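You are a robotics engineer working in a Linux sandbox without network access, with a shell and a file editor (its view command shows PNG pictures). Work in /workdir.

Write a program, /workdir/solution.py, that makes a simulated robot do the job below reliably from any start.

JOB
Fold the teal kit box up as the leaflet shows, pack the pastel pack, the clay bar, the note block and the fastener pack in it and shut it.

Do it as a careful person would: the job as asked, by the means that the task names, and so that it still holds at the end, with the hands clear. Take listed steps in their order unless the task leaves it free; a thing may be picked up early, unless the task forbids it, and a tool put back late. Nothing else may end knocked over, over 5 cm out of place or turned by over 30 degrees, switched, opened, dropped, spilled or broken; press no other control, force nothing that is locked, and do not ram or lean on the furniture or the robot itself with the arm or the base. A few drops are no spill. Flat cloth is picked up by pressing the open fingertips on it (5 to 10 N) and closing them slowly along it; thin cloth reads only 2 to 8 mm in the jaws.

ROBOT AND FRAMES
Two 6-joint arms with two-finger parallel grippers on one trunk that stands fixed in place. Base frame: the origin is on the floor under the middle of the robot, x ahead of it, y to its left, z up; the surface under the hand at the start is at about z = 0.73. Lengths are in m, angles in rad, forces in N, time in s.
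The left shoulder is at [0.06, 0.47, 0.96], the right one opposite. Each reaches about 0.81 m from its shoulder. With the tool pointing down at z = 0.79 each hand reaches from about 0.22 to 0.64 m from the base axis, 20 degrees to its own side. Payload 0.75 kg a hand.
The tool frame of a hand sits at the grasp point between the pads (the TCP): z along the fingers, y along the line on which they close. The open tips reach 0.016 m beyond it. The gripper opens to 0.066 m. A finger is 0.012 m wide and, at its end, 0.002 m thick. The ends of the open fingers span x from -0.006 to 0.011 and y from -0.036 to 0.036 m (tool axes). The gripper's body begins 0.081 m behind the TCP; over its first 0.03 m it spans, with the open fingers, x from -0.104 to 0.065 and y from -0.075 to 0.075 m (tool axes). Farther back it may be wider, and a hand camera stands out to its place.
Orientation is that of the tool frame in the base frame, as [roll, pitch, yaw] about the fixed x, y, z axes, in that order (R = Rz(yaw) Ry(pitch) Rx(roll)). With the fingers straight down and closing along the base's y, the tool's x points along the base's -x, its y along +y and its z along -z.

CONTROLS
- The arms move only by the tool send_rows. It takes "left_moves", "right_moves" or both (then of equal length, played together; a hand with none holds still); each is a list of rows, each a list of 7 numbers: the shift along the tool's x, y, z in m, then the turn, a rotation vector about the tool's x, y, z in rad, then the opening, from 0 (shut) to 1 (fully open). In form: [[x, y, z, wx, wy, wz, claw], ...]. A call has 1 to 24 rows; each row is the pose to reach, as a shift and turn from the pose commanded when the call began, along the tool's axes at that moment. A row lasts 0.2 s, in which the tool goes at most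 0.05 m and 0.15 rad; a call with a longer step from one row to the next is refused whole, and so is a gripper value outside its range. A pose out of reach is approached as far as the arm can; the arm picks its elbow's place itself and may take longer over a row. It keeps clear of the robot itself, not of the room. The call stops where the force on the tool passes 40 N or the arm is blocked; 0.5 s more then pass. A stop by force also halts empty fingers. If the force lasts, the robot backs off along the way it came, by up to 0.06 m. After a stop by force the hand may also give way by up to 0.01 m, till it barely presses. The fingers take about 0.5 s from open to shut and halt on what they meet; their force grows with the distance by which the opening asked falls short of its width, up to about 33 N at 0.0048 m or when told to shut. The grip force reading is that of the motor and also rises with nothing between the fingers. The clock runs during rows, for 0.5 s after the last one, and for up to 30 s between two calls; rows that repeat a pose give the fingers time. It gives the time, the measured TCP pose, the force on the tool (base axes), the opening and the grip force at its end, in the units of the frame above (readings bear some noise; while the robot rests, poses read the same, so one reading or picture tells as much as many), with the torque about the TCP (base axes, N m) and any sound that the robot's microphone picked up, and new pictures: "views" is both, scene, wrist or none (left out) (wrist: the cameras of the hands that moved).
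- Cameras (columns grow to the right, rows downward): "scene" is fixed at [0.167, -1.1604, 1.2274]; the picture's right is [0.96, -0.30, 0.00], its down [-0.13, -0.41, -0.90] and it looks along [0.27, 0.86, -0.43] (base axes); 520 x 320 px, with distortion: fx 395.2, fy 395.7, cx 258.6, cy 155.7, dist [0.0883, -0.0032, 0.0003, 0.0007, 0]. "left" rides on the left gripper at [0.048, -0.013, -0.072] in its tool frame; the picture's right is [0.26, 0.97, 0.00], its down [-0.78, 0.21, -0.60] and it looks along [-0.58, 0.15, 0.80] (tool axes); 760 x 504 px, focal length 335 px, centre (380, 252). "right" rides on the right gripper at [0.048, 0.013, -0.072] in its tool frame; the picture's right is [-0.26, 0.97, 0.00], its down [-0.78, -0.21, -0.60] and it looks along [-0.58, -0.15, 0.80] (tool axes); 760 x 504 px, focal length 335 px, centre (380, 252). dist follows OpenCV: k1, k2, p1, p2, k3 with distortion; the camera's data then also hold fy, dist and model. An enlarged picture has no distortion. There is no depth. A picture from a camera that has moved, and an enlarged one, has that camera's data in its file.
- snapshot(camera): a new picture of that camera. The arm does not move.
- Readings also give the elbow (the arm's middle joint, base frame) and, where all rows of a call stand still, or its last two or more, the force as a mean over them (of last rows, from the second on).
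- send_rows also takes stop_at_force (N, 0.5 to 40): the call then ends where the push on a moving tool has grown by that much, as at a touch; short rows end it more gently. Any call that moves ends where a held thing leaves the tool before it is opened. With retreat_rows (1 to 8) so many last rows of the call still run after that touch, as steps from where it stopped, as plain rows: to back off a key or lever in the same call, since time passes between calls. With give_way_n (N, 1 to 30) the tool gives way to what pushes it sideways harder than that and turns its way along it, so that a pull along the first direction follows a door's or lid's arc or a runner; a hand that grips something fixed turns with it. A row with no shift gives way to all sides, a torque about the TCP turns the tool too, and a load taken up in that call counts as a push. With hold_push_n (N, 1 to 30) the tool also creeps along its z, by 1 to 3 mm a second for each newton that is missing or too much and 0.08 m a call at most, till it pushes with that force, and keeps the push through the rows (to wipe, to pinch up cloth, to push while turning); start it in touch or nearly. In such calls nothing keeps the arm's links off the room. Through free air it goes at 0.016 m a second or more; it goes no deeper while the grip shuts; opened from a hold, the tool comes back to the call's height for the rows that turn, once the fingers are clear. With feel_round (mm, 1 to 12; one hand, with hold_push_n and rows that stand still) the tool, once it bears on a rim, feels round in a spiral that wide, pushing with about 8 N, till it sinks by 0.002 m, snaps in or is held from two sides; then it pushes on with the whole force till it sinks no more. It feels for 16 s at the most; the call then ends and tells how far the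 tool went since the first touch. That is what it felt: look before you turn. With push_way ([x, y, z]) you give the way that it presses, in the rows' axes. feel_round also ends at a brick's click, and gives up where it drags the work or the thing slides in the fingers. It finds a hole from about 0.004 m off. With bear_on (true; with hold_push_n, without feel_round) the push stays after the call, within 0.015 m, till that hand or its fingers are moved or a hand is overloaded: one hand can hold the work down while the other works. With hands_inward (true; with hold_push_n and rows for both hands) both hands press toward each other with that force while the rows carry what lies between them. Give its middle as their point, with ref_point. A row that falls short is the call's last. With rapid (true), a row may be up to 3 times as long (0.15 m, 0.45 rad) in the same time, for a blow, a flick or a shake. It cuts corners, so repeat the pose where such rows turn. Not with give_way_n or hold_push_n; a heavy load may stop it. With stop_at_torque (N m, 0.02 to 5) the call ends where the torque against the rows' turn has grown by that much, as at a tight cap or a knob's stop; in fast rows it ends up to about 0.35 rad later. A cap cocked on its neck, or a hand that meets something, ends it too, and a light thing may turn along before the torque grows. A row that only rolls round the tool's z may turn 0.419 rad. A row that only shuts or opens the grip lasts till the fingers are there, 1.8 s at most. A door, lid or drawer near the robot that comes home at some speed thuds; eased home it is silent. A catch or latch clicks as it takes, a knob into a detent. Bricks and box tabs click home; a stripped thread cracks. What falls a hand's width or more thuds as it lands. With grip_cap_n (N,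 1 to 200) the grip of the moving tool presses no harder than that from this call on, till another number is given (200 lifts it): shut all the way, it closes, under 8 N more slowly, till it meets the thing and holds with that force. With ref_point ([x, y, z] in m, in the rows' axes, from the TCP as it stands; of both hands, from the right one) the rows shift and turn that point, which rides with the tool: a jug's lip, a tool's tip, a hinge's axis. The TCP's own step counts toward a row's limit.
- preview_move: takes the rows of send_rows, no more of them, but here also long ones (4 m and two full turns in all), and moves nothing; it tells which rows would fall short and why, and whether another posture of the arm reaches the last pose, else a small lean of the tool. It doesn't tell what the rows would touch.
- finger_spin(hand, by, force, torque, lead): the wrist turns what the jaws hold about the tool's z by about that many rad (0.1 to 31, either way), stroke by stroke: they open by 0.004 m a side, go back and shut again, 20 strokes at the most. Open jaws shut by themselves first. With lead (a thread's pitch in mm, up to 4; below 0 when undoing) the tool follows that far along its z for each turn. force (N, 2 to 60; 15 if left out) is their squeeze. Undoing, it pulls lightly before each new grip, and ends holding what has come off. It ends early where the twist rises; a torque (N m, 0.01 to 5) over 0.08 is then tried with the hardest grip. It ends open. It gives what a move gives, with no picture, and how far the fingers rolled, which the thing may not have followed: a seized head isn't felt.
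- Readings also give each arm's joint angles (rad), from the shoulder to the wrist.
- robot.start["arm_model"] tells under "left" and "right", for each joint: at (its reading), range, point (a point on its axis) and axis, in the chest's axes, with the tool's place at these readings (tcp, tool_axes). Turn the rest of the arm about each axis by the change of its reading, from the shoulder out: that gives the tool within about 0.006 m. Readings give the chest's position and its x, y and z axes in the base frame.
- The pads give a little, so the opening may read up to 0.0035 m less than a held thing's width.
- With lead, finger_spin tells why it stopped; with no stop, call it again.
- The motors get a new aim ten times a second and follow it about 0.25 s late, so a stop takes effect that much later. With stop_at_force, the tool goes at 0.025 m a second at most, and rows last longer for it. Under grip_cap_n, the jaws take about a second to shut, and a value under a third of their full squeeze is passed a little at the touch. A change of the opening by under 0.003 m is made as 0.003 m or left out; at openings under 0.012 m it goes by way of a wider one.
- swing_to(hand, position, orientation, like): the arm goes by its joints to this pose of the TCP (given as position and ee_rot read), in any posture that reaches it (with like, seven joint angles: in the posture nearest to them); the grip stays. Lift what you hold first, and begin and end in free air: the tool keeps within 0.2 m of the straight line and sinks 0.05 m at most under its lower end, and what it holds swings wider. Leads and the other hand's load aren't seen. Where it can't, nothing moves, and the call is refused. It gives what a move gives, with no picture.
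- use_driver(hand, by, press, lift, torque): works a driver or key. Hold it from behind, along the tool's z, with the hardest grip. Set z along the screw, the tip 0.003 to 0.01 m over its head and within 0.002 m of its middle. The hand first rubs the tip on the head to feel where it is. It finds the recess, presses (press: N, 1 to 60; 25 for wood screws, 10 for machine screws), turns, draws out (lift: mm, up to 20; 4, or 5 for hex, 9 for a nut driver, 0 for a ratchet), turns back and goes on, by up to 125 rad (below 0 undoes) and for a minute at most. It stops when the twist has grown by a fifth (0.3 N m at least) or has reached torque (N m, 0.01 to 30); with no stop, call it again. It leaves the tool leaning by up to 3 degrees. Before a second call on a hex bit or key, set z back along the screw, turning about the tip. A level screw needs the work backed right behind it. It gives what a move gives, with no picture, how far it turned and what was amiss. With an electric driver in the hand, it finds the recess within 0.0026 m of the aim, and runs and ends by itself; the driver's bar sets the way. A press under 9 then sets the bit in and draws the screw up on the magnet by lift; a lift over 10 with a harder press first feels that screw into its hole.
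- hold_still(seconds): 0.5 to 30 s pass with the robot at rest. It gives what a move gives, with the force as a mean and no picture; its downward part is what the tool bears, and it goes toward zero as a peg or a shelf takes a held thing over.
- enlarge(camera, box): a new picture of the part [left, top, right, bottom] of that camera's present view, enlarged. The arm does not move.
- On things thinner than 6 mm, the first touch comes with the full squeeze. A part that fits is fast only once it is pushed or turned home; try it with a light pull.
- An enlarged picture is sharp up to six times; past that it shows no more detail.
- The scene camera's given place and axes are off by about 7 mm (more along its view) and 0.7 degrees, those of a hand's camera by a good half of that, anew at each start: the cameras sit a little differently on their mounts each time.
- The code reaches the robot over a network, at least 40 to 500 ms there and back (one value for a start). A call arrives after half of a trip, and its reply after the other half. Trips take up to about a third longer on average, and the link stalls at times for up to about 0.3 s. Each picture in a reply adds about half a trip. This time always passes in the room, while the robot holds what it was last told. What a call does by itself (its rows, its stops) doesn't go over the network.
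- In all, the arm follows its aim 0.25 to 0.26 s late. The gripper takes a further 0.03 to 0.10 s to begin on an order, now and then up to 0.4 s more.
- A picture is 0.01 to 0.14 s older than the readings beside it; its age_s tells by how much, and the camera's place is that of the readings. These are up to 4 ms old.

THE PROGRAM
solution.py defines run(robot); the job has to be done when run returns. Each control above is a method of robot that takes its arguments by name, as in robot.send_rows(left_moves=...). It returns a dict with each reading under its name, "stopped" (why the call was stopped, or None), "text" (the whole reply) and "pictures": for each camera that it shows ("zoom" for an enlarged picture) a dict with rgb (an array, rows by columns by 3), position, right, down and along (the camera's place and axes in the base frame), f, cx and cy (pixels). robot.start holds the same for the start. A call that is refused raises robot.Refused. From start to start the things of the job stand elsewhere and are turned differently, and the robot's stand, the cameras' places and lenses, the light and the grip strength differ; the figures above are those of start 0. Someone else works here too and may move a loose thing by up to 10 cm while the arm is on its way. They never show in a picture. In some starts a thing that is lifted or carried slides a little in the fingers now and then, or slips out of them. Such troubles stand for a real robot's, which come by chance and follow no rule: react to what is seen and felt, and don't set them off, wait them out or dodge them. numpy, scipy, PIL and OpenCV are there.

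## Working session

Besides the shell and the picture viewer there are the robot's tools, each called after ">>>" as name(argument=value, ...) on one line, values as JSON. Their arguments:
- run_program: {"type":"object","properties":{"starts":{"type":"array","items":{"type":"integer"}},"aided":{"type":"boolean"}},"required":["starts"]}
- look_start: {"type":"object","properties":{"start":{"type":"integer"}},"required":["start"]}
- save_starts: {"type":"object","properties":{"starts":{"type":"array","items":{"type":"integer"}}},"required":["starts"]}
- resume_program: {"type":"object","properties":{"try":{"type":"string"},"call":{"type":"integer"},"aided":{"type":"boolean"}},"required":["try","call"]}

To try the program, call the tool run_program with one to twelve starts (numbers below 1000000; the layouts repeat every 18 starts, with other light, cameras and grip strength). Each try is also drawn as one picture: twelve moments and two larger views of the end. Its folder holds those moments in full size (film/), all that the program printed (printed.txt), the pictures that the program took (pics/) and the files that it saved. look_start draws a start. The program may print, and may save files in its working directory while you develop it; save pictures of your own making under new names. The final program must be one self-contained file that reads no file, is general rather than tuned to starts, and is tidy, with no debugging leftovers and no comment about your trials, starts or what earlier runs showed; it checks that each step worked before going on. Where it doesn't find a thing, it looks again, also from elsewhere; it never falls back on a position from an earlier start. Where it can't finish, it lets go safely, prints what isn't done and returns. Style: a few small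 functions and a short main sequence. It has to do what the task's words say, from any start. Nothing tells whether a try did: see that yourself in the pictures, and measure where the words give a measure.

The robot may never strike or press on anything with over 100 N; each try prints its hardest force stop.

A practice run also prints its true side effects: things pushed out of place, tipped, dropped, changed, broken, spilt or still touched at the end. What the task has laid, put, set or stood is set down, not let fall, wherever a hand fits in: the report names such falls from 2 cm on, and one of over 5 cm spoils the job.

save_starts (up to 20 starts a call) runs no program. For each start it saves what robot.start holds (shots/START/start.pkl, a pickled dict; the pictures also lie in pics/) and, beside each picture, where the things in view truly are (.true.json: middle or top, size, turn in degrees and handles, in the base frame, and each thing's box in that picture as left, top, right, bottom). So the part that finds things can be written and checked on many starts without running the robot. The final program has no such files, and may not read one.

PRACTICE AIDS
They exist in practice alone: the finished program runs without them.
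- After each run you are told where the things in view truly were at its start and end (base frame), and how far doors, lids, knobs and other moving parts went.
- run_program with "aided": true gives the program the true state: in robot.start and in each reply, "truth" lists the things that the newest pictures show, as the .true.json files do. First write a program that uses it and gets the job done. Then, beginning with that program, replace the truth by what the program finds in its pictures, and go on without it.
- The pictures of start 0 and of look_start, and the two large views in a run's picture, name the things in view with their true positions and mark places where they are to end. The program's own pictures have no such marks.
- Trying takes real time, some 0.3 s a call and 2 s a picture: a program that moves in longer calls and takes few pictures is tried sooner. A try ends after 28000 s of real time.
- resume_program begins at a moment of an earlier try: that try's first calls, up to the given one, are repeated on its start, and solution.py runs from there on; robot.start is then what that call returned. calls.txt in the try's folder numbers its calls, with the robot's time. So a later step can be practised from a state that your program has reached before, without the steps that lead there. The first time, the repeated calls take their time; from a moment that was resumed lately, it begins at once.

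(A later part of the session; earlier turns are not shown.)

```bash
cd /workdir && cat src/50_moves.py src/55_fold.py
```

```text
# ---------------------------------------------------------------- handling card

def by_finger(box, point, toward, lean, gap, push=(0, 0, 0), tilt=0):
    """The pose in which the finger on the side `toward` has its tip at the point; the jaws open along that heading."""
    R = Rx(tilt) @ axes(toward, lean, toward + 90 * np.sign(sin(-135 - toward)))
    y = R[:, 1] * np.sign(R[:, 1] @ heading(toward))
    return box.pose(vec(*point) - y * gap / 2, R, gap, push)


def on_panel(box, name, point, fingers, camera, gap):
    """The pose that straddles a panel; the point and the directions of fingers and camera are those on the flat blank."""
    R, t = box.frames()[name]
    z = unit((*fingers, 0))
    y = unit(np.cross(z, (*camera, 0)))
    return Pose(t + R @ vec(*point, 0), R @ np.array([np.cross(y, z), y, z]).T, gap)


def tipped(box, pose, u, angle):
    """The pose after the box has been tipped backward (forward if negative) about its crease at u."""
    R, crease = box.R @ Ry(angle) @ box.R.T, box.origin + box.R @ vec(u, 0, CARD / 2)
    return pose._replace(p=crease + R @ (pose.p - crease), R=R @ pose.R)


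def chord(box, name, point, crease, toward):
    """Length and slope of the line from a crease on the table to a point of the blank."""
    d = box.point(name, *point) - vec(*crease, CARD / 2)
    return np.hypot(d @ heading(toward), d[2]), np.degrees(np.arctan2(d[2], d @ heading(toward)))


def touch(hands, arm, pose):
    """Comes down on the card and bears on it with the pose's push."""
    hands.swing(arm, raised(pose, 110))
    hands.line(arm, raised(pose, 55))
    check_unmoved(hands)
    hands.line(arm, raised(pose, 8))
    hands.line(arm, pose, speed=3)


def hold_down(hands, arm, box, point, lean, push):
    """Pins the card to the table with the shut fingers; lean is (heading, least angle, heading of the camera)."""
    poses = [box.pose((*point, CARD + 1), axes(lean[0], lean[1] + more, lean[2]), 1.5, push) for more in range(5)]
    touch(hands, arm, next(filter(arm.reaches, poses), poses[-1]))


def let_go(hands, arm):
    pose = arm.pose
    hands.line(arm, raised(pose, 6), speed=3)
    hands.line(arm, raised(backed(pose, 50), 70))


def pinch(hands, arm, pose, *then):
    """Comes down over the card with the jaws as open as in the pose, goes on through `then`, and shuts them on it."""
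    hands.swing(arm, backed(pose, 85))
    hands.line(arm, backed(pose, 40))
    hands.settle(arm)
    check_unmoved(hands)
    hands.line(arm, pose, *then, speed=10)
    hands.stay(arm, 0, 3)


def release(hands, arm, gap):
    hands.play({arm: [(arm.goal, gap, np.zeros(3))] * 2})
    hands.line(arm, backed(arm.pose, 80))


def take_a_set(hands):
    """Waits while a crease that is held bent loses some of its spring."""
    hands.robot.hold_still(seconds=12)


def withdraw(hands):
    """Lets go of whatever the hands hold and takes them clear, whatever they were doing."""
    for arm in (hands.right, hands.left):
        gap = min(OPEN, arm.width + 12)
        for move in (partial(hands.play, {arm: [(arm.goal, gap, np.zeros(3))] * 3}, grip_cap_n=200),
                     lambda: hands.line(arm, backed(arm.pose, 60), raised(backed(arm.pose, 60), 60), speed=10)):
            try:
                if arm.pose.p[2] < TABLE + 200:
                    move()
            except (Failed, hands.robot.Refused):
                pass


class Arc:
    """The arc on which a panel turns up from the table: where its crease is, which way it lies, how far it reaches."""

    def __init__(self, box, crease, toward, reach, moment, tilt=0):
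        self.box, self.crease, self.toward, self.reach = box, vec(*crease, CARD / 2), toward, reach
        self.lift, self.tilt = moment / reach, tilt

    def along(self, angle):
        return heading(self.toward) * cos(angle) + (0, 0, sin(angle))

    def pose(self, angle, depth, lean, gap, push=(0, 0, 0), clear=0):
        """The outer finger against the panel's edge, with its tip `depth` beyond it, or `clear` farther out."""
        edge = self.crease + self.reach * self.along(angle) - CARD / 2 * self.along(angle + 90)
        tip = edge - depth * self.along(max(angle, 85 - lean)) + clear * heading(self.toward)
        return by_finger(self.box, tip, self.toward, lean, gap, push, self.tilt)

    def turn_up(self, hands, arm, rest, angle, leans, gap):
        """Presses a fingertip on the edge and lifts it by friction until the tip is under it and turns it on."""
        first = min(15, self.reach * sin(rest))
        more = next((m for m in range(12) if arm.reaches(self.pose(rest + 10, 0, leans[0] + m, gap))), 12)

        def pose(a, clear=0):
            depth = np.interp(a, (rest + 25, rest + 55), (first, 15 if first > 2 else first))
            press = (3 + 2.3 * self.lift) * np.interp(a, (25, 75), (1 - first / 30, 0 if first > 2 else 1))
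            lift = self.lift * np.interp(a, (rest, rest + 14, 60, 90), (0, 1, 1, 1.4))
            push = lift * self.along(a + 90) - max(press, 11 * (a == 0)) * self.along(a)
            return self.pose(a, depth, np.interp(a, (rest + 20, angle), leans) + more, gap, push * (not clear), clear)

        start, down = pose(rest, 5 + first / 4), vec(0, 0, -3 * (first < 15))
        hands.swing(arm, backed(start, 70))
        hands.line(arm, backed(start, 7))
        hands.settle(arm)
        hands.line(arm, start._replace(push=down), speed=2)
        hands.line(arm, pose(rest)._replace(push=pose(rest).push + down), speed=1.5)
        angles = np.linspace(rest + np.degrees(8 / self.reach), angle, int((angle - rest) / 11) + 1)
        hands.line(arm, *map(pose, angles), speed=16)
        REP(hands, self.box, 'turned', 'scene')
        return pose


# ---------------------------------------------------------------- moving the box

# Where the box is worked on: its x, the y that it need not pass, and the room that it needs to its left.
Station = namedtuple("Station", "x y room")


def free_y(box, station, obstacles):
    """The y nearest to the station's at which the box keeps clear of the obstacles."""
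    rim = box.moved(station.x, 0, 0).place(RIM[:, 0].astype(int), np.c_[RIM[:, 1:3], np.zeros(len(RIM))])
    rim = rim[(rim[:, 2] < box.z + 40) & (rim[:, 1] > 70)]
    d = obstacles[:, None] - rim
    return min(station.y, d[..., 1][np.abs(d[..., 0]) < 20].min(initial=np.inf) - station.room)


def slide(hands, box, x, y):
    """Slides the box to a place, square to the robot: by its right side if that stands, else under the fingertips."""
    corner = (x, box.y) if y > box.y else (box.x, y)
    way = [box.moved(*corner, 0), box.moved(x, y, 0)]
    if box.fold(("side", -1)) > 70:
        def grip(b, gap=0):
            return on_panel(b, ("side", -1), (0, -104), (0, 1), (-1, 0), gap)

        pinch(hands, hands.right, grip(box, 26))
        hands.line(hands.right, *map(grip, way), speed=12)
        release(hands, hands.right, 22)
    else:
        def press(b):
            return b.pose((50, -10, CARD), axes(0, 0, -90), OPEN, (0, 0, -8))

        touch(hands, hands.right, press(box))
        hands.line(hands.right, *map(press, way), speed=10)
        let_go(hands, hands.right)
    return way[-1]


def bring(hands, box, station):
    """Moves the box to the station unless it is there."""
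    for _ in range(4):
        y = free_y(box, station, clutter(hands, box))
        DEBUG("  bring", box.x, box.y, box.yaw, "to", station.x, y)
        if -5 < box.x - station.x < 14 and -16 < box.y - y < 5 and abs(box.yaw) < 5:
            return box
        box = observe(hands, slide(hands, box, station.x + 4, y - 2), {})
    raise Failed("the box does not go where there is room to work on it")


# ---------------------------------------------------------------- sides and ears

def fold_side(hands, box, s):
    """Prises the left (s = 1) or the right (s = -1) side off the table or, if it stands off, folds it past square."""
    pusher, holder = (hands.left, hands.right)[::s]
    hold_down(hands, holder, box, *(((10, 0), (-90, 25, 180)) if s > 0 else ((10, 35), (100, 40, 190))), (0, 0, -16))
    arc, rest = Arc(box, (-15, 81.5 * s), 90 * s, 43.1, 200), box.fold(("side", s))
    if rest < 4:
        back = [arc.turn_up(hands, pusher, 0, 42, (9, 9), 56)(38, 16)]
    else:
        pose = arc.turn_up(hands, pusher, rest, 145, (14, 37), 36)
        hands.settle(pusher, 2)
        take_a_set(hands)
        back = [pose(a, 1) for a in (125, 110, 95, 80)] + [pose(70, 8)]
    hands.line(pusher, *back, raised(back[-1], 70), speed=12)
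    let_go(hands, holder)
    return box


def fold_ear(hands, box, end, s):
    """Twists a front (end = -1) or back (end = 1) ear well past square, bearing down on it to keep the box in place."""
    name = ("front ear" if end < 0 else "back ear", s)

    def grip(angle, gap=0, force=8):
        pose = on_panel(box.folded({name: angle}), name, (end * 102, s * 106), (0.17 * end, -s), (end * s, 0), gap)
        return pose._replace(push=vec(0, 0, -force))

    pinch(hands, hands.right, grip(box.fold(name), 26, 0))
    hands.line(hands.right, grip(box.fold(name)))
    REP(hands, box, 'pinched', 'scene')
    hands.line(hands.right, *map(grip, np.linspace(box.fold(name), 149, 12)))
    REP(hands, box, 'twisted', 'scene')
    take_a_set(hands)
    hands.line(hands.right, *map(grip, np.linspace(149, 90, 6)))
    release(hands, hands.right, 22)
    return box.folded({name: 88})


# ---------------------------------------------------------------- the front wall

def crease_front(hands, box):
    """Pins the front wall and tips the box's body up over it, so that the wall stands off the table afterwards."""
    hold_down(hands, hands.left, box, (-82, -15), (130, 33, 175), (0, 0, -16))
    grip = on_panel(box, ("side", -1), (35, -104), (-0.36, 1), (-1, 0), 24)
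    pinch(hands, hands.right, grip)
    arc = [tipped(box, grip._replace(gap=0), -66.5, -a) for a in np.linspace(0, 54, 7)]
    hands.line(hands.right, *arc, speed=12)
    REP(hands, box, 'tipped', 'scene')
    take_a_set(hands)
    hands.line(hands.right, *arc[:3:-1], speed=12)
    let_go(hands, hands.left)
    hands.line(hands.right, *arc[3::-1], speed=12)
    release(hands, hands.right, grip.gap)
    return box.folded({"front": 30})


def on_inner_wall(box, folds, radius, lean, gap, push=(0, 0, 0), clear=0):
    """The far fingertip on the inner wall's outer face, `radius` from its crease; folds: front, top and inner."""
    point = box.folded(dict(zip(("front", "top", "inner"), folds))).point("inner", -116.3 - radius, -42, -CARD / 2 - clear)
    return by_finger(box, point, 0, -lean, gap, push, 16)


def raise_front(hands, box):
    """Bends the front wall upright and lets it back, so that a fingertip can get behind it."""
    reach, rest = chord(box, "inner", (-157, 0), (-66.5, 0), 180)
    pose = Arc(box, (-66.5, -42), 180, reach, 260, tilt=16).turn_up(hands, hands.right, rest, 98, (2, 15), OPEN)
    back = [pose(85, 1), pose(70, 1), pose(55, 1), pose(45, 6)]
    hands.line(hands.right, *back, raised(back[-1], 50), speed=12)


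def roll_front(hands, box):
    """Rolls the top and the inner wall over the ears with one fingertip, and squeezes both walls together."""
    arm, start = hands.right, on_inner_wall(box, (47, 0, 0), 33, 14, 2, clear=20)
    hands.swing(arm, raised(start, 50))
    hands.line(arm, start)
    hands.settle(arm)
    hands.line(arm, on_inner_wall(box, (47, 0, 0), 33, 14, 2, clear=6), speed=5)
    hands.insist(arm, on_inner_wall(box, (70, 3, 3), 34, 18, 20, (2, 0, 0), 2), speed=6)
    for folds, gap, push in (((89, 10, 10), 50, (3, 0, -1)), ((89, 30, 13), 60, (3, 0, -4)), ((88, 50, 13), 60, (1, 0, -6)),
                             ((87, 67, 13), 60, (0, 0, -7)), ((87, 84, 13), 60, (-1, 0, -7)), ((88, 96, 17), 60, (-2, 0, -7))):
        hands.insist(arm, on_inner_wall(box, folds, 34, 18, gap, push), speed=6)
        REP(hands, box, str(folds), 'right')
    for inner, lean, radius in ((30, 12, 37), (44, 5, 41), (56, -3, 43)):
        far = box.local(on_inner_wall(box, (90, 96, inner), radius, 0, 0).p)
        pose = on_inner_wall(box, (90, 96, inner), radius, lean, (far[0] + 68) / cos(lean) + 3, (0, 0, -9))
        hands.insist(arm, pose, speed=5)
    hands.insist(arm, box.pose((-62, -42, 7), box.R.T @ pose.R, 0), speed=3)
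    hands.stay(arm, 0, 4)
    REP(hands, box, 'squeezed', 'right')


def lock_front(hands, box):
    """Raises the front wall, rolls it over the ears and presses its tabs into the floor's slots."""
    clicks = hands.clicks
    hold_down(hands, hands.left, box, (38, 15), (108, 32, 10), (-2, 0, -21))
    raise_front(hands, box)
    roll_front(hands, box)
    let_go(hands, hands.left)
    top = box.pose((-59, 25, 51), axes(90, 35, 90), 1.5)
    hands.swing(hands.left, raised(backed(top, 30), 30))
    hands.line(hands.left, raised(top, 6))
    hands.settle(hands.left)
    hands.line(hands.left, top._replace(push=vec(0, 0, -10)), speed=3)
    for cap in (12, 7):
        hands.stay(hands.right, 0, 6, grip_cap_n=cap)
    for force in (18, 26):
        hands.line(hands.left, top._replace(push=vec(0, 0, -force)), speed=3)
        hands.stay(hands.left)
        REP(hands, box, f'press {force} clicks {hands.clicks - clicks}', 'left')
    hands.stay(hands.right, 30, 3, grip_cap_n=200)
    hands.line(hands.left, raised(top, 4), raised(backed(top, 30), 30))
    release(hands, hands.right, 30)
    if hands.clicks == clicks:
        raise Failed("the tabs did not click into their slots")
    return box.folded({"front": 89, "top": 85, "inner": 94})


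# ---------------------------------------------------------------- back wall, wings and flap

def crease_back(hands, box):
    """Tips the box's body backward by its front wall, so that the back wall and the lid stand off the table afterwards."""
    grip = box.pose((-63, -42, 26), axes(0, 0, -90), 32)
    pinch(hands, hands.right, grip)
    arc = [tipped(box, grip._replace(gap=0, push=vec(0, 0, -2)), 66.5, a) for a in np.linspace(0, 54, 7)]
    hands.line(hands.right, *arc, speed=12)
    REP(hands, box, 'tipped', 'scene')
    take_a_set(hands)
    hands.line(hands.right, *arc[::-1], speed=12)
    release(hands, hands.right, grip.gap)
    return box.folded({"back": 22})


def wing_grip(box, s, back, lid, angle, gap=0):
    """The grip on a wing's far corner. The hand tilts outward as the wing turns, to keep the inner finger off the lid."""
    tilt = np.interp(angle, (40, 135), (0, 40))
    return on_panel(box.folded({"back": back, "lid": lid, ("wing", s): angle}), ("wing", s), (203, 103 * s),
                    (-cos(tilt), -s * sin(tilt)), (0, s), gap)


def raise_back(hands, box):
    """Folds the back wall up by the right wing, and bends the lid's crease so far that the lid stays up."""
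    arm = hands.right
    hold_down(hands, hands.left, box, (-15, 12), (100, 32, 90), (0, 0, -20))
    reach, rest = chord(box, ("wing", -1), (218.7, -95), (66.5, 0), 0)
    Arc(box, (66.5, -95), 0, reach, 200).turn_up(hands, arm, rest, 100, (8, 4), 40)
    hands.line(arm, wing_grip(box, -1, 91, 6, 0, 12), speed=6)
    hands.stay(arm, 0, 4)
    REP(hands, box, 'pinched', 'scene')
    take_a_set(hands)
    hands.line(arm, *[wing_grip(box, -1, back, lid, 0) for back, lid in ((88, 20), (70, 42), (50, 62), (55, 34))], speed=8)
    release(hands, arm, 30)
    let_go(hands, hands.left)
    return box.folded({"back": 47, "lid": 26})


def hold_front(hands, box):
    """The left hand's grip on the front wall, which leaves the room over the box to the right hand."""
    pinch(hands, hands.left, box.pose((-63, 40, 31), axes(90, 42, -90), 26))
    if not 6 < hands.left.width < 12:
        raise Failed("the front wall is not in the jaws")
    hands.line(hands.left, hands.left.pose._replace(push=vec(0, 0, -8)))


def fold_wing(hands, box, s):
    """Pulls the lid upright by a wing and twists the wing well past square."""
    def grip(angle, gap=0):
        f = np.interp(angle, (30, 110), (0, 1))
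        return wing_grip(box, s, 58 - 6 * f, 36 - 10 * f, angle, gap)

    arm, rest = hands.right, box.fold(("wing", s))
    hold_front(hands, box)
    corner = wing_grip(box, s, box.fold("back"), box.fold("lid"), rest).p
    pinch(hands, arm, Pose(corner, Rx(12 * (s > 0)) @ grip(rest).R, 40), grip(rest, 10))
    REP(hands, box, 'pinched', 'scene')
    hands.line(arm, *map(grip, np.linspace(rest, 163, 13)))
    REP(hands, box, 'twisted', 'scene')
    take_a_set(hands)
    hands.line(arm, *map(grip, np.linspace(163, 100, 6)))
    release(hands, arm, 20)
    release(hands, hands.left, 18)
    return box.folded({("wing", s): 92})


def fold_flap(hands, box):
    """Twists the flap past square while the lid goes back, out of the way of the goods."""
    def grip(back, lid, flap, gap=0):
        return on_panel(box.folded({"back": back, "lid": lid, "flap": flap}), "flap", (247, -10), (-1, 0), (0, -1), gap)

    arm, rest = hands.right, box.fold("flap")
    hold_front(hands, box)
    upright = grip(58, 36, rest, 10)
    pinch(hands, arm, Pose(grip(box.fold("back"), box.fold("lid"), rest).p, upright.R, 44), upright)
    REP(hands, box, 'pinched', 'scene')
    hands.line(arm, *[grip(58 - 50 * f, 36 - 36 * f, rest + f * (130 - rest)) for f in np.linspace(0, 1, 13)])
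    REP(hands, box, 'twisted', 'scene')
    hands.line(arm, grip(8, 0, 118), grip(8, 0, 105))
    release(hands, arm, 24)
    release(hands, hands.left, 18)
    return box.folded({"back": 11, "lid": 20, "flap": 66})


# ---------------------------------------------------------------- shutting

def on_lid(box, back, lid, along, lean, gap=OPEN, push=(0, 0, 0)):
    """The far fingertip on the lid's outer face, `along` from its hinge."""
    point = box.folded({"back": back, "lid": lid}).point("lid", 109.6 + along, -15, -CARD / 2)
    return by_finger(box, point, 0, lean, gap, push, 10)


def on_flap(box, lid, flap, lean, gap, push):
    """The near fingertip on the flap's outer face."""
    point = box.folded({"back": 89, "lid": lid, "flap": flap}).point("flap", 252.3, -15, -CARD / 2)
    return by_finger(box, point, 180, -lean, gap, push, 10)


def lower_lid(hands, box):
    """Brings the lid over until the flap hangs above the front wall, and keeps it there under one fingertip."""
    arm = hands.right
    reach, rest = chord(box, "lid", (232.3, 0), (66.5, 0), 0)
    if rest < 95:
        hold_front(hands, box)
        Arc(box, (66.5, -15), 0, reach - 2, 200, tilt=20).turn_up(hands, arm, rest, max(85, rest + 22), (2, 2), OPEN)
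        hands.line(arm, on_lid(box, 75, 32, 104, 5), on_lid(box, 85, 40, 108, 5, push=(-1, 0, -1)),
                   on_lid(box, 90, 49, 106, 5, push=(-1, 0, -1)), speed=8)
        REP(hands, box, 'half', 'scene')
        release(hands, hands.left, 14)
    else:
        touch(hands, arm, on_lid(box, box.fold("back"), box.fold("lid"), 104, 5))
    hands.line(arm, on_lid(box, 89, 58, 106, 3, push=(0, 0, -1)), speed=5)


def shut(hands, box):
    """Tucks the flap in behind the front wall, with the left hand as a stop behind the box, and presses the lid level."""
    lower_lid(hands, box)
    stop = box.pose((82, 25, 33), axes(90, 40, -90), 1.5)
    over = shifted(raised(backed(stop, 50), 50), box.R @ vec(15, 0, 0))
    hands.line(hands.left, raised(hands.left.pose, 30)) if hands.left.pose.p[2] < box.z + 150 else None
    hands.swing(hands.left, over)
    hands.line(hands.left, shifted(stop, box.R @ vec(8, 0, 0)))
    hands.settle(hands.left)
    hands.line(hands.left, stop, speed=3)
    REP(hands, box, 'stop', 'scene')
    poses = [on_flap(box, lid, flap, lean, gap, (force, 0, -1)) for lid, flap, lean, gap, force in
             ((58, 66, 0, 34, 0), (63, 88, -5, 40, 1), (69, 108, -9, 44, 3), (75, 110, -10, 48, 3), (79, 105, -10, 52, 2))]
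    poses += [on_lid(box, 90, lid, 72, lean, gap, (0, 0, -4)) for lid, lean, gap in ((80, -3, 62), (84, 4, OPEN), (87, 8, OPEN))]
    for pose in poses:
        hands.play({hands.left: [(hands.left.goal, 1.5, pose.push * (-1, -1, 0))],
                    hands.right: hands.straight(hands.right, [pose], 5)})
        REP(hands, box, 'tuck', 'scene')
    hands.line(hands.left, shifted(stop, box.R @ vec(12, 0, 0)), over)
    take_a_set(hands)
    let_go(hands, hands.right)
    return box.folded({"back": 88, "lid": 92, "flap": 88})
```

```bash
cd /workdir && cat src/60_pack.py src/70_main.py dev/full.py dev/debug.py dev/sweep.py
```

```text
# ---------------------------------------------------------------- packing

GRIP_HEIGHT, GRIP_FORCE = 7, 5


def good_grip(place, good, arm, lean, gap):
    return place.pose((0, good.grip, GRIP_HEIGHT), axes(90 * arm.side, lean, -90 * arm.side), gap)


def slot_of(box, good):
    x, y, z = box.origin + box.R @ vec(*good.slot, CARD)
    return Place(x, y, box.yaw, z)


def choose_hand(hands, good, places):
    """The hand and its least lean with which it reaches the good at all these places."""
    options = [(lean, hands.left) for lean in range(16, 46, 2)] + [(lean, hands.right) for lean in range(12, 30, 2)]
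    for lean, arm in sorted(options, key=lambda option: option[0] - 6 * option[1].side):
        if all(arm.reaches(good_grip(place, good, arm, lean, OPEN)) for place in places):
            return arm, lean
    raise Failed(f"the {good.name} is out of reach")


def pick(hands, box, good, place):
    """Takes the good gently and lifts it over the box's walls; gives the hand and its lean."""
    arm, lean = choose_hand(hands, good, (place, slot_of(box, good)))
    park(hands, hands.right if arm is hands.left else hands.left)
    gap = min(OPEN, good.size[0] + 22)
    hands.swing(arm, raised(good_grip(place, good, arm, lean, OPEN), 110))
    for _ in range(4):
        hands.line(arm, raised(good_grip(place, good, arm, lean, OPEN), 55))
        hands.settle(arm)
        before, place = place, spot(View(hands, arm), good, box)
        if place is None:
            raise Failed(f"the {good.name} is no longer there")
        if np.linalg.norm(place.origin - before.origin) < 15:
            break
    grip = good_grip(place, good, arm, lean, gap)
    hands.line(arm, raised(grip, 22), grip, speed=10)
    hands.settle(arm, 2)
    hands.stay(arm, 0, 8, grip_cap_n=GRIP_FORCE)
    REP(hands, box, 'gripped')
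    if abs(arm.width + 1 - good.size[0]) > 5:
        raise Failed(f"the {good.name} is not in the jaws")
    hands.line(arm, raised(arm.pose, box.z + 68 - arm.pose.p[2]), speed=12)
    return arm, lean


def put(hands, box, good, arm, lean):
    """Carries the good to its place in the box and sets it down."""
    slot = slot_of(box, good)
    grip = good_grip(slot, good, arm, lean, 0)
    hands.line(arm, raised(grip, 58), speed=14)
    hands.settle(arm)
    if arm.width < good.size[0] - 7:
        raise Failed(f"the {good.name} has slipped out")
    held = spot(View(hands, arm), good, box, arm.tip(arm.q)[0][2] - GRIP_HEIGHT)
    if held:
        grip = shifted(grip, box.R @ vec(0, np.clip(slot.local(arm.pose.p - arm.tip(arm.q)[0] + held.origin)[1], -15, 15) * -1, 0))
    hands.line(arm, raised(grip, 25), speed=10)
    hands.line(arm, raised(grip, -1), speed=4)
    REP(hands, box, 'set', 'scene')
    hands.stay(arm, arm.width + 5, 4, grip_cap_n=200)
    hands.line(arm, raised(arm.pose, 20), speed=5)
    hands.line(arm, raised(arm.pose, 70))


def is_packed(hands, box, good):
    place = spot(view_at(hands, hands.right, looking_at(box.origin, axes(-90, 12, 90), 260)), good, box)
    return place is not None and np.linalg.norm(place.origin - slot_of(box, good).origin) < 15


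def pack(hands, box, good):
    put(hands, box, good, *pick(hands, box, good, find_good(hands, good, box)))
    return box


# ---------------------------------------------------------------- the job

# What is to be done, where and how; the creases that it may turn (name: range); and how to tell that it is done.
Step = namedtuple("Step", "words station action loose is_done")
SIDES, FRONT, BACK = Station(310, -125, 17), Station(375, -102, 8), Station(329, -100, 9)
HANDED = {1: "left", -1: "right"}
LID = {"back": (0, 90), "lid": (-12, 96)}


def folded_to(*least):
    return lambda hands, box: all(box.fold(name) > angle for name, angle in least)


def ear_steps(end, word, station):
    return [Step(f"turn in the {HANDED[s]} {word}", station, partial(fold_ear, end=end, s=s), {(word, s): (-24, 96)},
                 folded_to(((word, s), 60))) for s in (1, -1)]


STEPS = [
    *[Step(f"fold up the {HANDED[s]} side", SIDES, partial(fold_side, s=s),
           {("side", s): (0, 100), ("front ear", s): (-30, 0), ("back ear", s): (-30, 0)}, folded_to((("side", s), 76)))
      for s in (-1, 1)],
    *ear_steps(-1, "front ear", FRONT),
    Step("crease the front wall", FRONT, crease_front, {"front": (0, 90)}, folded_to(("front", 15))),
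    Step("lock the front wall", FRONT, lock_front, {"front": (0, 90)}, folded_to(("front", 80), ("inner", 80))),
    *ear_steps(1, "back ear", BACK),
    Step("crease the back wall", BACK, crease_back, {"back": (0, 60), "lid": (-10, 20)}, folded_to(("back", 10))),
    Step("raise the back wall", BACK, raise_back, LID, folded_to(("back", 35), ("lid", 10))),
    *[Step(f"fold the {HANDED[s]} wing", BACK, partial(fold_wing, s=s), {**LID, ("wing", s): (0, 110)},
           folded_to((("wing", s), 82))) for s in (-1, 1)],
    Step("fold the flap", BACK, fold_flap, {**LID, "flap": (0, 100)}, folded_to(("flap", 50))),
    *[Step(f"pack the {good.name}", BACK, partial(pack, good=good), {}, partial(is_packed, good=good)) for good in GOODS],
    Step("shut the lid", BACK, shut, LID, lambda hands, box: box.fold("back") + box.fold("lid") > 176),
]


def carry_out(hands, box, step):
    """Works at a step, and looks, until it is done; gives the box as it is then."""
    reason = "it does not stay so"
    for _ in range(5):
        try:
            box = bring(hands, box, step.station)
            park(hands, hands.right)
            box = step.action(hands, box)
        except (Failed, hands.robot.Refused) as error:
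            reason = str(error)
            DEBUG("  FAILED", step.words, reason[:150])
            withdraw(hands)
        box = observe(hands, box, step.loose)
        REP(hands, box, step.words)
        if step.is_done(hands, box):
            return box
    raise Failed(reason)


def begin(hands):
    """Finds the blank and calibrates on it; a blank that was moved meanwhile calls for another go."""
    for tries_left in (2, 1, 0):
        try:
            return observe(hands, survey(hands), {})
        except Failed:
            if not tries_left:
                raise


def run(robot):
    hands, todo = Hands(robot), list(STEPS)
    try:
        box = begin(hands)
        while todo:
            box = carry_out(hands, box, todo[0])
            todo.pop(0)
    except (Failed, robot.Refused) as error:
        withdraw(hands)
        print(f"Stopped: {error}. Not done: {'; '.join(step.words for step in todo)}.")
def run(robot):
    t0=time.time(); k=0
    if 'CK' in globals(): hands,st=restore(robot); box,k=st['box'],st['k']; ECHO[0]=True
    else: hands=Hands(Spy(robot))
    try:
        if 'CK' not in globals(): box=begin(hands); rep(hands,box,'begin'); checkpoint('0',hands,box=box,k=0)
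        while k<globals().get('UPTO',len(STEPS)):
            DEBUG('==',k,STEPS[k].words); box=carry_out(hands,box,STEPS[k]); k+=1; checkpoint(str(k),hands,box=box,k=k)
        zoom(hands,box,(0,0,30),110)
    except (Failed,robot.Refused) as error:
        withdraw(hands); DEBUG('STOPPED',k,error); print('STOPPED',k,STEPS[k].words,str(error)[:100])
    print('steps',k,'failed tries',open('log.txt').read().count('FAILED'),'real s',round(time.time()-t0))


# ---- development only
import pickle, base64, time, re, zlib
np.set_printoptions(precision=1,suppress=True,linewidth=200)
ECHO=[False]; OFFLINE=False
def DEBUG(*a):
    s=' '.join(str(round(float(x),1) if isinstance(x,(float,np.floating)) else x) for x in a)
    if ECHO[0]: print(s)
    if not OFFLINE: open('log.txt','a').write(s+'\n')
class Spy:
    def __init__(s,robot,n=0):
        s._r=robot; s.start=robot.start; s.Refused=robot.Refused; s.n=n; s.truth={}; s.last=robot.start; s._note(robot.start)
    def _note(s,r):
        for t in r.get('truth') or []: s.truth[t['name'].replace('teal kit box ','')]=dict(t,n=s.n)
        for l in r['text'].split('\n'):
            if not re.match(r'(clock|left_|right_|chest|left joints|right joints|stops so far|every row|taken)',l) and l.strip() and 'times; it has' not in l: DEBUG('   !',s.n,re.sub('approached as far as the arm can|the arm would ','',l)[:130])
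    def __getattr__(s,k):
        def f(**kw):
            r=getattr(s._r,k)(**kw); s.n+=1; s._note(r)
            if 'clock' in r: s.last=r
            return r
        return f
def short(n): return ''.join(w[0] for w in n.split()).upper() if n not in('lid','lid flap','front wall','back wall','wall top','inner wall') else n.split()[-1] if n in('lid flap','wall top') else n.split()[0]
SEEN={}; LOUD=[True]
def rep(H,box,tag,cam=None):
    S=H.robot
    if cam and LOUD[0]: S.snapshot(camera=cam)
    t=S.truth.get('teal kit box'); o=f"[{S.n}] {tag}: "
    o+=' '.join(f"{short(k)}={v['now']:.0f}"+('?' if v['n']<S.n-4 else '') for k,v in sorted(S.truth.items()) if 'now' in v and abs(v["now"]-SEEN.get(k,0))>1.5)
    SEEN.update({k:v["now"] for k,v in S.truth.items() if "now" in v and abs(v["now"]-SEEN.get(k,0))>1.5})
    if t: o+=' box(%.0f %.0f %.0f y%.0f t%.0f)'%(*(np.array(t['centre'])*1000-box.origin),t['yaw']+90-box.yaw,t['tilt'])
    for a in (H.left,H.right):
        p=a.tip(a.q)[0]; e=box.R.T@(p-a.tip(a.goal)[0]); p=box.local(p)
        if p[2]<140: o+=' |%s %.0f %.0f %.0f e %.0f %.0f %.0f F %.0f %.0f %.0f w%.1f g%.0f'%(a.name[0],*p,*e,*(box.R.T@a.force),a.width,getattr(a,'grip',0))
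    DEBUG(o)
def REP(H,box,tag,cam=None): rep(H,box,tag,cam)
def checkpoint(name,H,**st):
    r=H.robot
    open(f'ck_{name}.pkl','wb').write(zlib.compress(pickle.dumps((r.n,H.left.__dict__,H.right.__dict__,H.bare_table,{k:(v.__dict__ if isinstance(v,Box) else v) for k,v in st.items()}))))
    DEBUG('checkpoint',name,'at call',r.n)
def restore(robot):
    n,l,r,bare,st=pickle.loads(zlib.decompress(base64.b64decode(CK))); H=Hands(Spy(robot,n)); H.left.__dict__.update(l); H.right.__dict__.update(r); H.bare_table=bare
    b=Box(0,0,0); b.__dict__.update(st['box']); st['box']=b
    return H,st
def zoom(H,box,p=(0,0,20),half=110):
    if not hasattr(H,'_sc'): H._sc=H.robot.snapshot(camera='scene')['pictures']['scene']
    c=H._sc
    q=((box.origin+box.R@vec(*p))/1000-c['position'])@np.array([c['right'],c['down'],c['along']]).T
    x,y=q[:2]/q[2]*c['f']+(c['cx'],c['cy']); w=half/1000/q[2]*c['f']
    H.robot.enlarge(camera='scene',box=[int(max(0,x-w*1.6)),int(max(0,y-w)),int(min(520,x+w*1.6)),int(min(320,y+w))])
FITS=[0,0]
def overlay(v,box):
    im=np.ascontiguousarray(v.rgb.astype(np.uint8)); cam=v.camera()
    for c in box.solids():
        if ((c-cam.t)@cam.R[:,2]).min()>5: cv2.polylines(im,[np.round((project(cam,(c[len(c)//2:]+c[:len(c)//2])/2)-.5)*8).astype(np.int32)],True,(255,60,60),1,cv2.LINE_AA,shift=3)
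    return im
def pname(k): return k if isinstance(k,str) else short(('left ' if k[1]>0 else 'right ')+k[0].replace('wing','lid wing'))
def DEBUG_FIT(views,box,loose,found,r):
    FITS[0]+=1; n=FITS[0]
    DEBUG(f'  fit{n}: {found.x:.1f} {found.y:.1f} {found.yaw:.1f}',' '.join(f'{pname(k)}={a:.0f}' for k,a in found.folds.items() if k in loose or abs(a-box.fold(k))>2),f'n={(np.abs(r)<1).sum()}/{len(r)}')
    if OFFLINE: return
    cv2.imwrite(f'fit{n:02d}.jpg',np.hstack([overlay(v,found) for v in views])[...,::-1])
    pickle.dump(([(cv2.imencode('.jpg',v.rgb.round().astype(np.uint8),[1,97,cv2.IMWRITE_JPEG_SAMPLING_FACTOR,cv2.IMWRITE_JPEG_SAMPLING_FACTOR_444])[1],tuple(v.camera())) for v in views],box.__dict__,loose),open(f'fit{n:02d}.pkl','wb'))
def DEBUG_MOVED(n):
    if n>3: DEBUG('  appeared',n)
def DEBUG_SPOT(view,good,hull,x,y,yaw,z,excess):
    FITS[1]+=1; DEBUG(f'  spot{FITS[1]}',view.arm.name,good.name,x,y,yaw,z,excess)
    if not OFFLINE: cv2.imwrite(f'spot{FITS[1]:02d}.jpg',cv2.polylines(view.rgb.astype(np.uint8),[hull],True,(255,0,0))[...,::-1])
def DEBUG_LOG(H,r): pass
"""Kinematic dry run of all steps over layouts, with clearances. usage: sweep.py layouts [steps]"""
import sys
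exec(open('/workdir/dev/clear.py').read()); OFFLINE=True
def DEBUG(*a): pass
def REP(*a): pass
def check_unmoved(h): pass
def things(s):
    b,t=layout(s); G={g.name:Place(*(1000*vec(*t[g.name]['centre'][:2])),t[g.name]['yaw']+90,739) for g in GOODS}
    p=G['pastel pack']; c=p.origin-p.R@vec(45,45,9); return b,G,Place(c[0],c[1],p.yaw,730)
def solid(pl,sz): return _bx((-sz[0]/2,sz[0]/2),(-sz[1]/2,sz[1]/2),(0,sz[2]))@pl.R.T+pl.origin
ROWS=[]; NOTES=set()
def _play(self,paths,**o):
    n=max(map(len,paths.values()))
    for i in range(n):
        for arm,path in paths.items():
            q,g,p=path[min(i,len(path)-1)]
            if np.abs(q-arm.goal).max()>.5: NOTES.add(f'jump {arm.name} {arm.tip(q)[0].round()}')
            if abs(q[4])<.25 and arm.tip(q)[0][2]<800: NOTES.add(f'singular {arm.name}')
            if q[2]<.5: NOTES.add(f'stretched {arm.name}')
            arm.goal=arm.q=q; arm.gap=g; arm.push=p; arm.width=max(g,WIDTH[0])
        if i%3==0 or i==n-1: ROWS.append((self.left.pose,self.right.pose,[a.name for a in paths]))
    self.clicks+=1
Hands.play=_play; WIDTH=[8.6]
class R:
    start=pickle.load(open('/workdir/shots/7/start.pkl','rb')); Refused=ZeroDivisionError
    def __getattr__(s,k): return lambda **kw: s.start
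class View:
    def __init__(s,h,a): s.arm=a
def fit(views,box,loose): return box,100
def scene_masks(h): return None,np.zeros((9,9))
def table_colour(v): return np.ones(3)
_PT={}
def hp(pose):
    g=round(pose.gap/8)*8
    if g not in _PT: _PT[g]=np.vstack([cloud(v,14)[0] for v in hand_solids(Pose(np.zeros(3),np.eye(3),g)).values()])[::2]
    return _PT[g]@pose.R.T+pose.p
def one(s,only):
    global spot,clutter,find_blank,calibrate
    box,G,B=things(s); hands=Hands(R()); edge=solid(B,(170,190,9))[:,1].min(); ey=min(-265,box.y-145,edge+10-340)
    obst={'board':solid(B,(170,190,9)),**{g.name:solid(G[g.name],g.size) for g in GOODS}}
    eq={k:np.unique(ConvexHull(v).equations.round(6),axis=0) for k,v in obst.items()}
    P=cloud(obst['board'],3)[0]
    clutter=lambda h,b:(park(h,h.left),P)[1]; find_blank=lambda h:box; calibrate=lambda h,v,b:(NOTES.add(f'views {len(v)}') if len(v)<13 else 0,b)[1]
    spot=lambda v,g,b,base=None: None if base else G[g.name]
    print(f'--- layout {s} edge {edge:.0f} easel {ey:.0f}')
    for k,step in [(-1,None)]+list(enumerate(STEPS)):
        ROWS.clear(); NOTES.clear(); WIDTH[0]=8.6
        try:
            if k<0: box=begin(hands)
            else:
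                if 'pack' in step.words[:4]: g=step.action.keywords['good']; WIDTH[0]=g.size[0]; eq.pop(g.name); NOTES.add('%s %d'%((lambda a,l:(a.name,l))(*choose_hand(hands,g,(G[g.name],slot_of(box,g))))))
                b=bring(hands,box,step.station)
                if b is not box: NOTES.add(f'at {b.x:.0f},{b.y:.0f}')
                box=b; park(hands,hands.right)
                if k<2:
                    n=('side',(-1,1)[k]); step.action(hands,box); observe(hands,box,{}); park(hands,hands.right); step.action(hands,box.folded({n:20})); box=box.folded({n:88})
                else: box=step.action(hands,box)
                observe(hands,box,step.loose); step.is_done(hands,box)
        except Failed as e: NOTES.add('FAIL '+str(e)); break_=1
        if only and k not in only: continue
        m={}; W=[]
        def note(n,d,p):
            if d<m.get(n,(999,))[0]: m[n]=(d,p.p)
        for l,r,mv in ROWS:
            pts={'left':hp(l),'right':hp(r)}
            for a,p in (('left',l),('right',r)):
                if a not in mv: continue
                Q=pts[a]
                note(a[0]+'.plat',np.maximum(Q[:,0]-180,Q[:,2]-833).min()-12,p)
                note(a[0]+'.easel',np.max([Q[:,1]-ey,(390+.35*(Q[:,2]-730)-Q[:,0])*.94,Q[:,2]-1000],0).min()-8,p)
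                if Q[:,2].min()<790:
                    for n,e in eq.items(): note(a[0]+'.'+n.split()[0],(Q@e[:,:3].T+e[:,3]).max(1).min()-4,p)
            if np.linalg.norm(l.p-r.p)<330: d=cKDTree(pts['left']).query(pts['right'])[0].min()-22; note('hands',d,r if 'right' in mv else l); W.append((d,l,r))
        o=' '.join(f'{n}={d:.0f}@{p.round().astype(int).tolist()}'.replace(' ','') for n,(d,p) in m.items() if d<0)
        if 'hands' in o: w=min(W,key=lambda w:w[0]); o+=' '+gaps(w[2],None,w[1],8).split(' ')[0]
        if o or NOTES: print(k,step.words if step else 'begin',':',o,*sorted(NOTES)[:4])
if __name__=='__main__':
    for s in eval(sys.argv[1]): one(s,eval(sys.argv[2]) if len(sys.argv)>2 else None)
```

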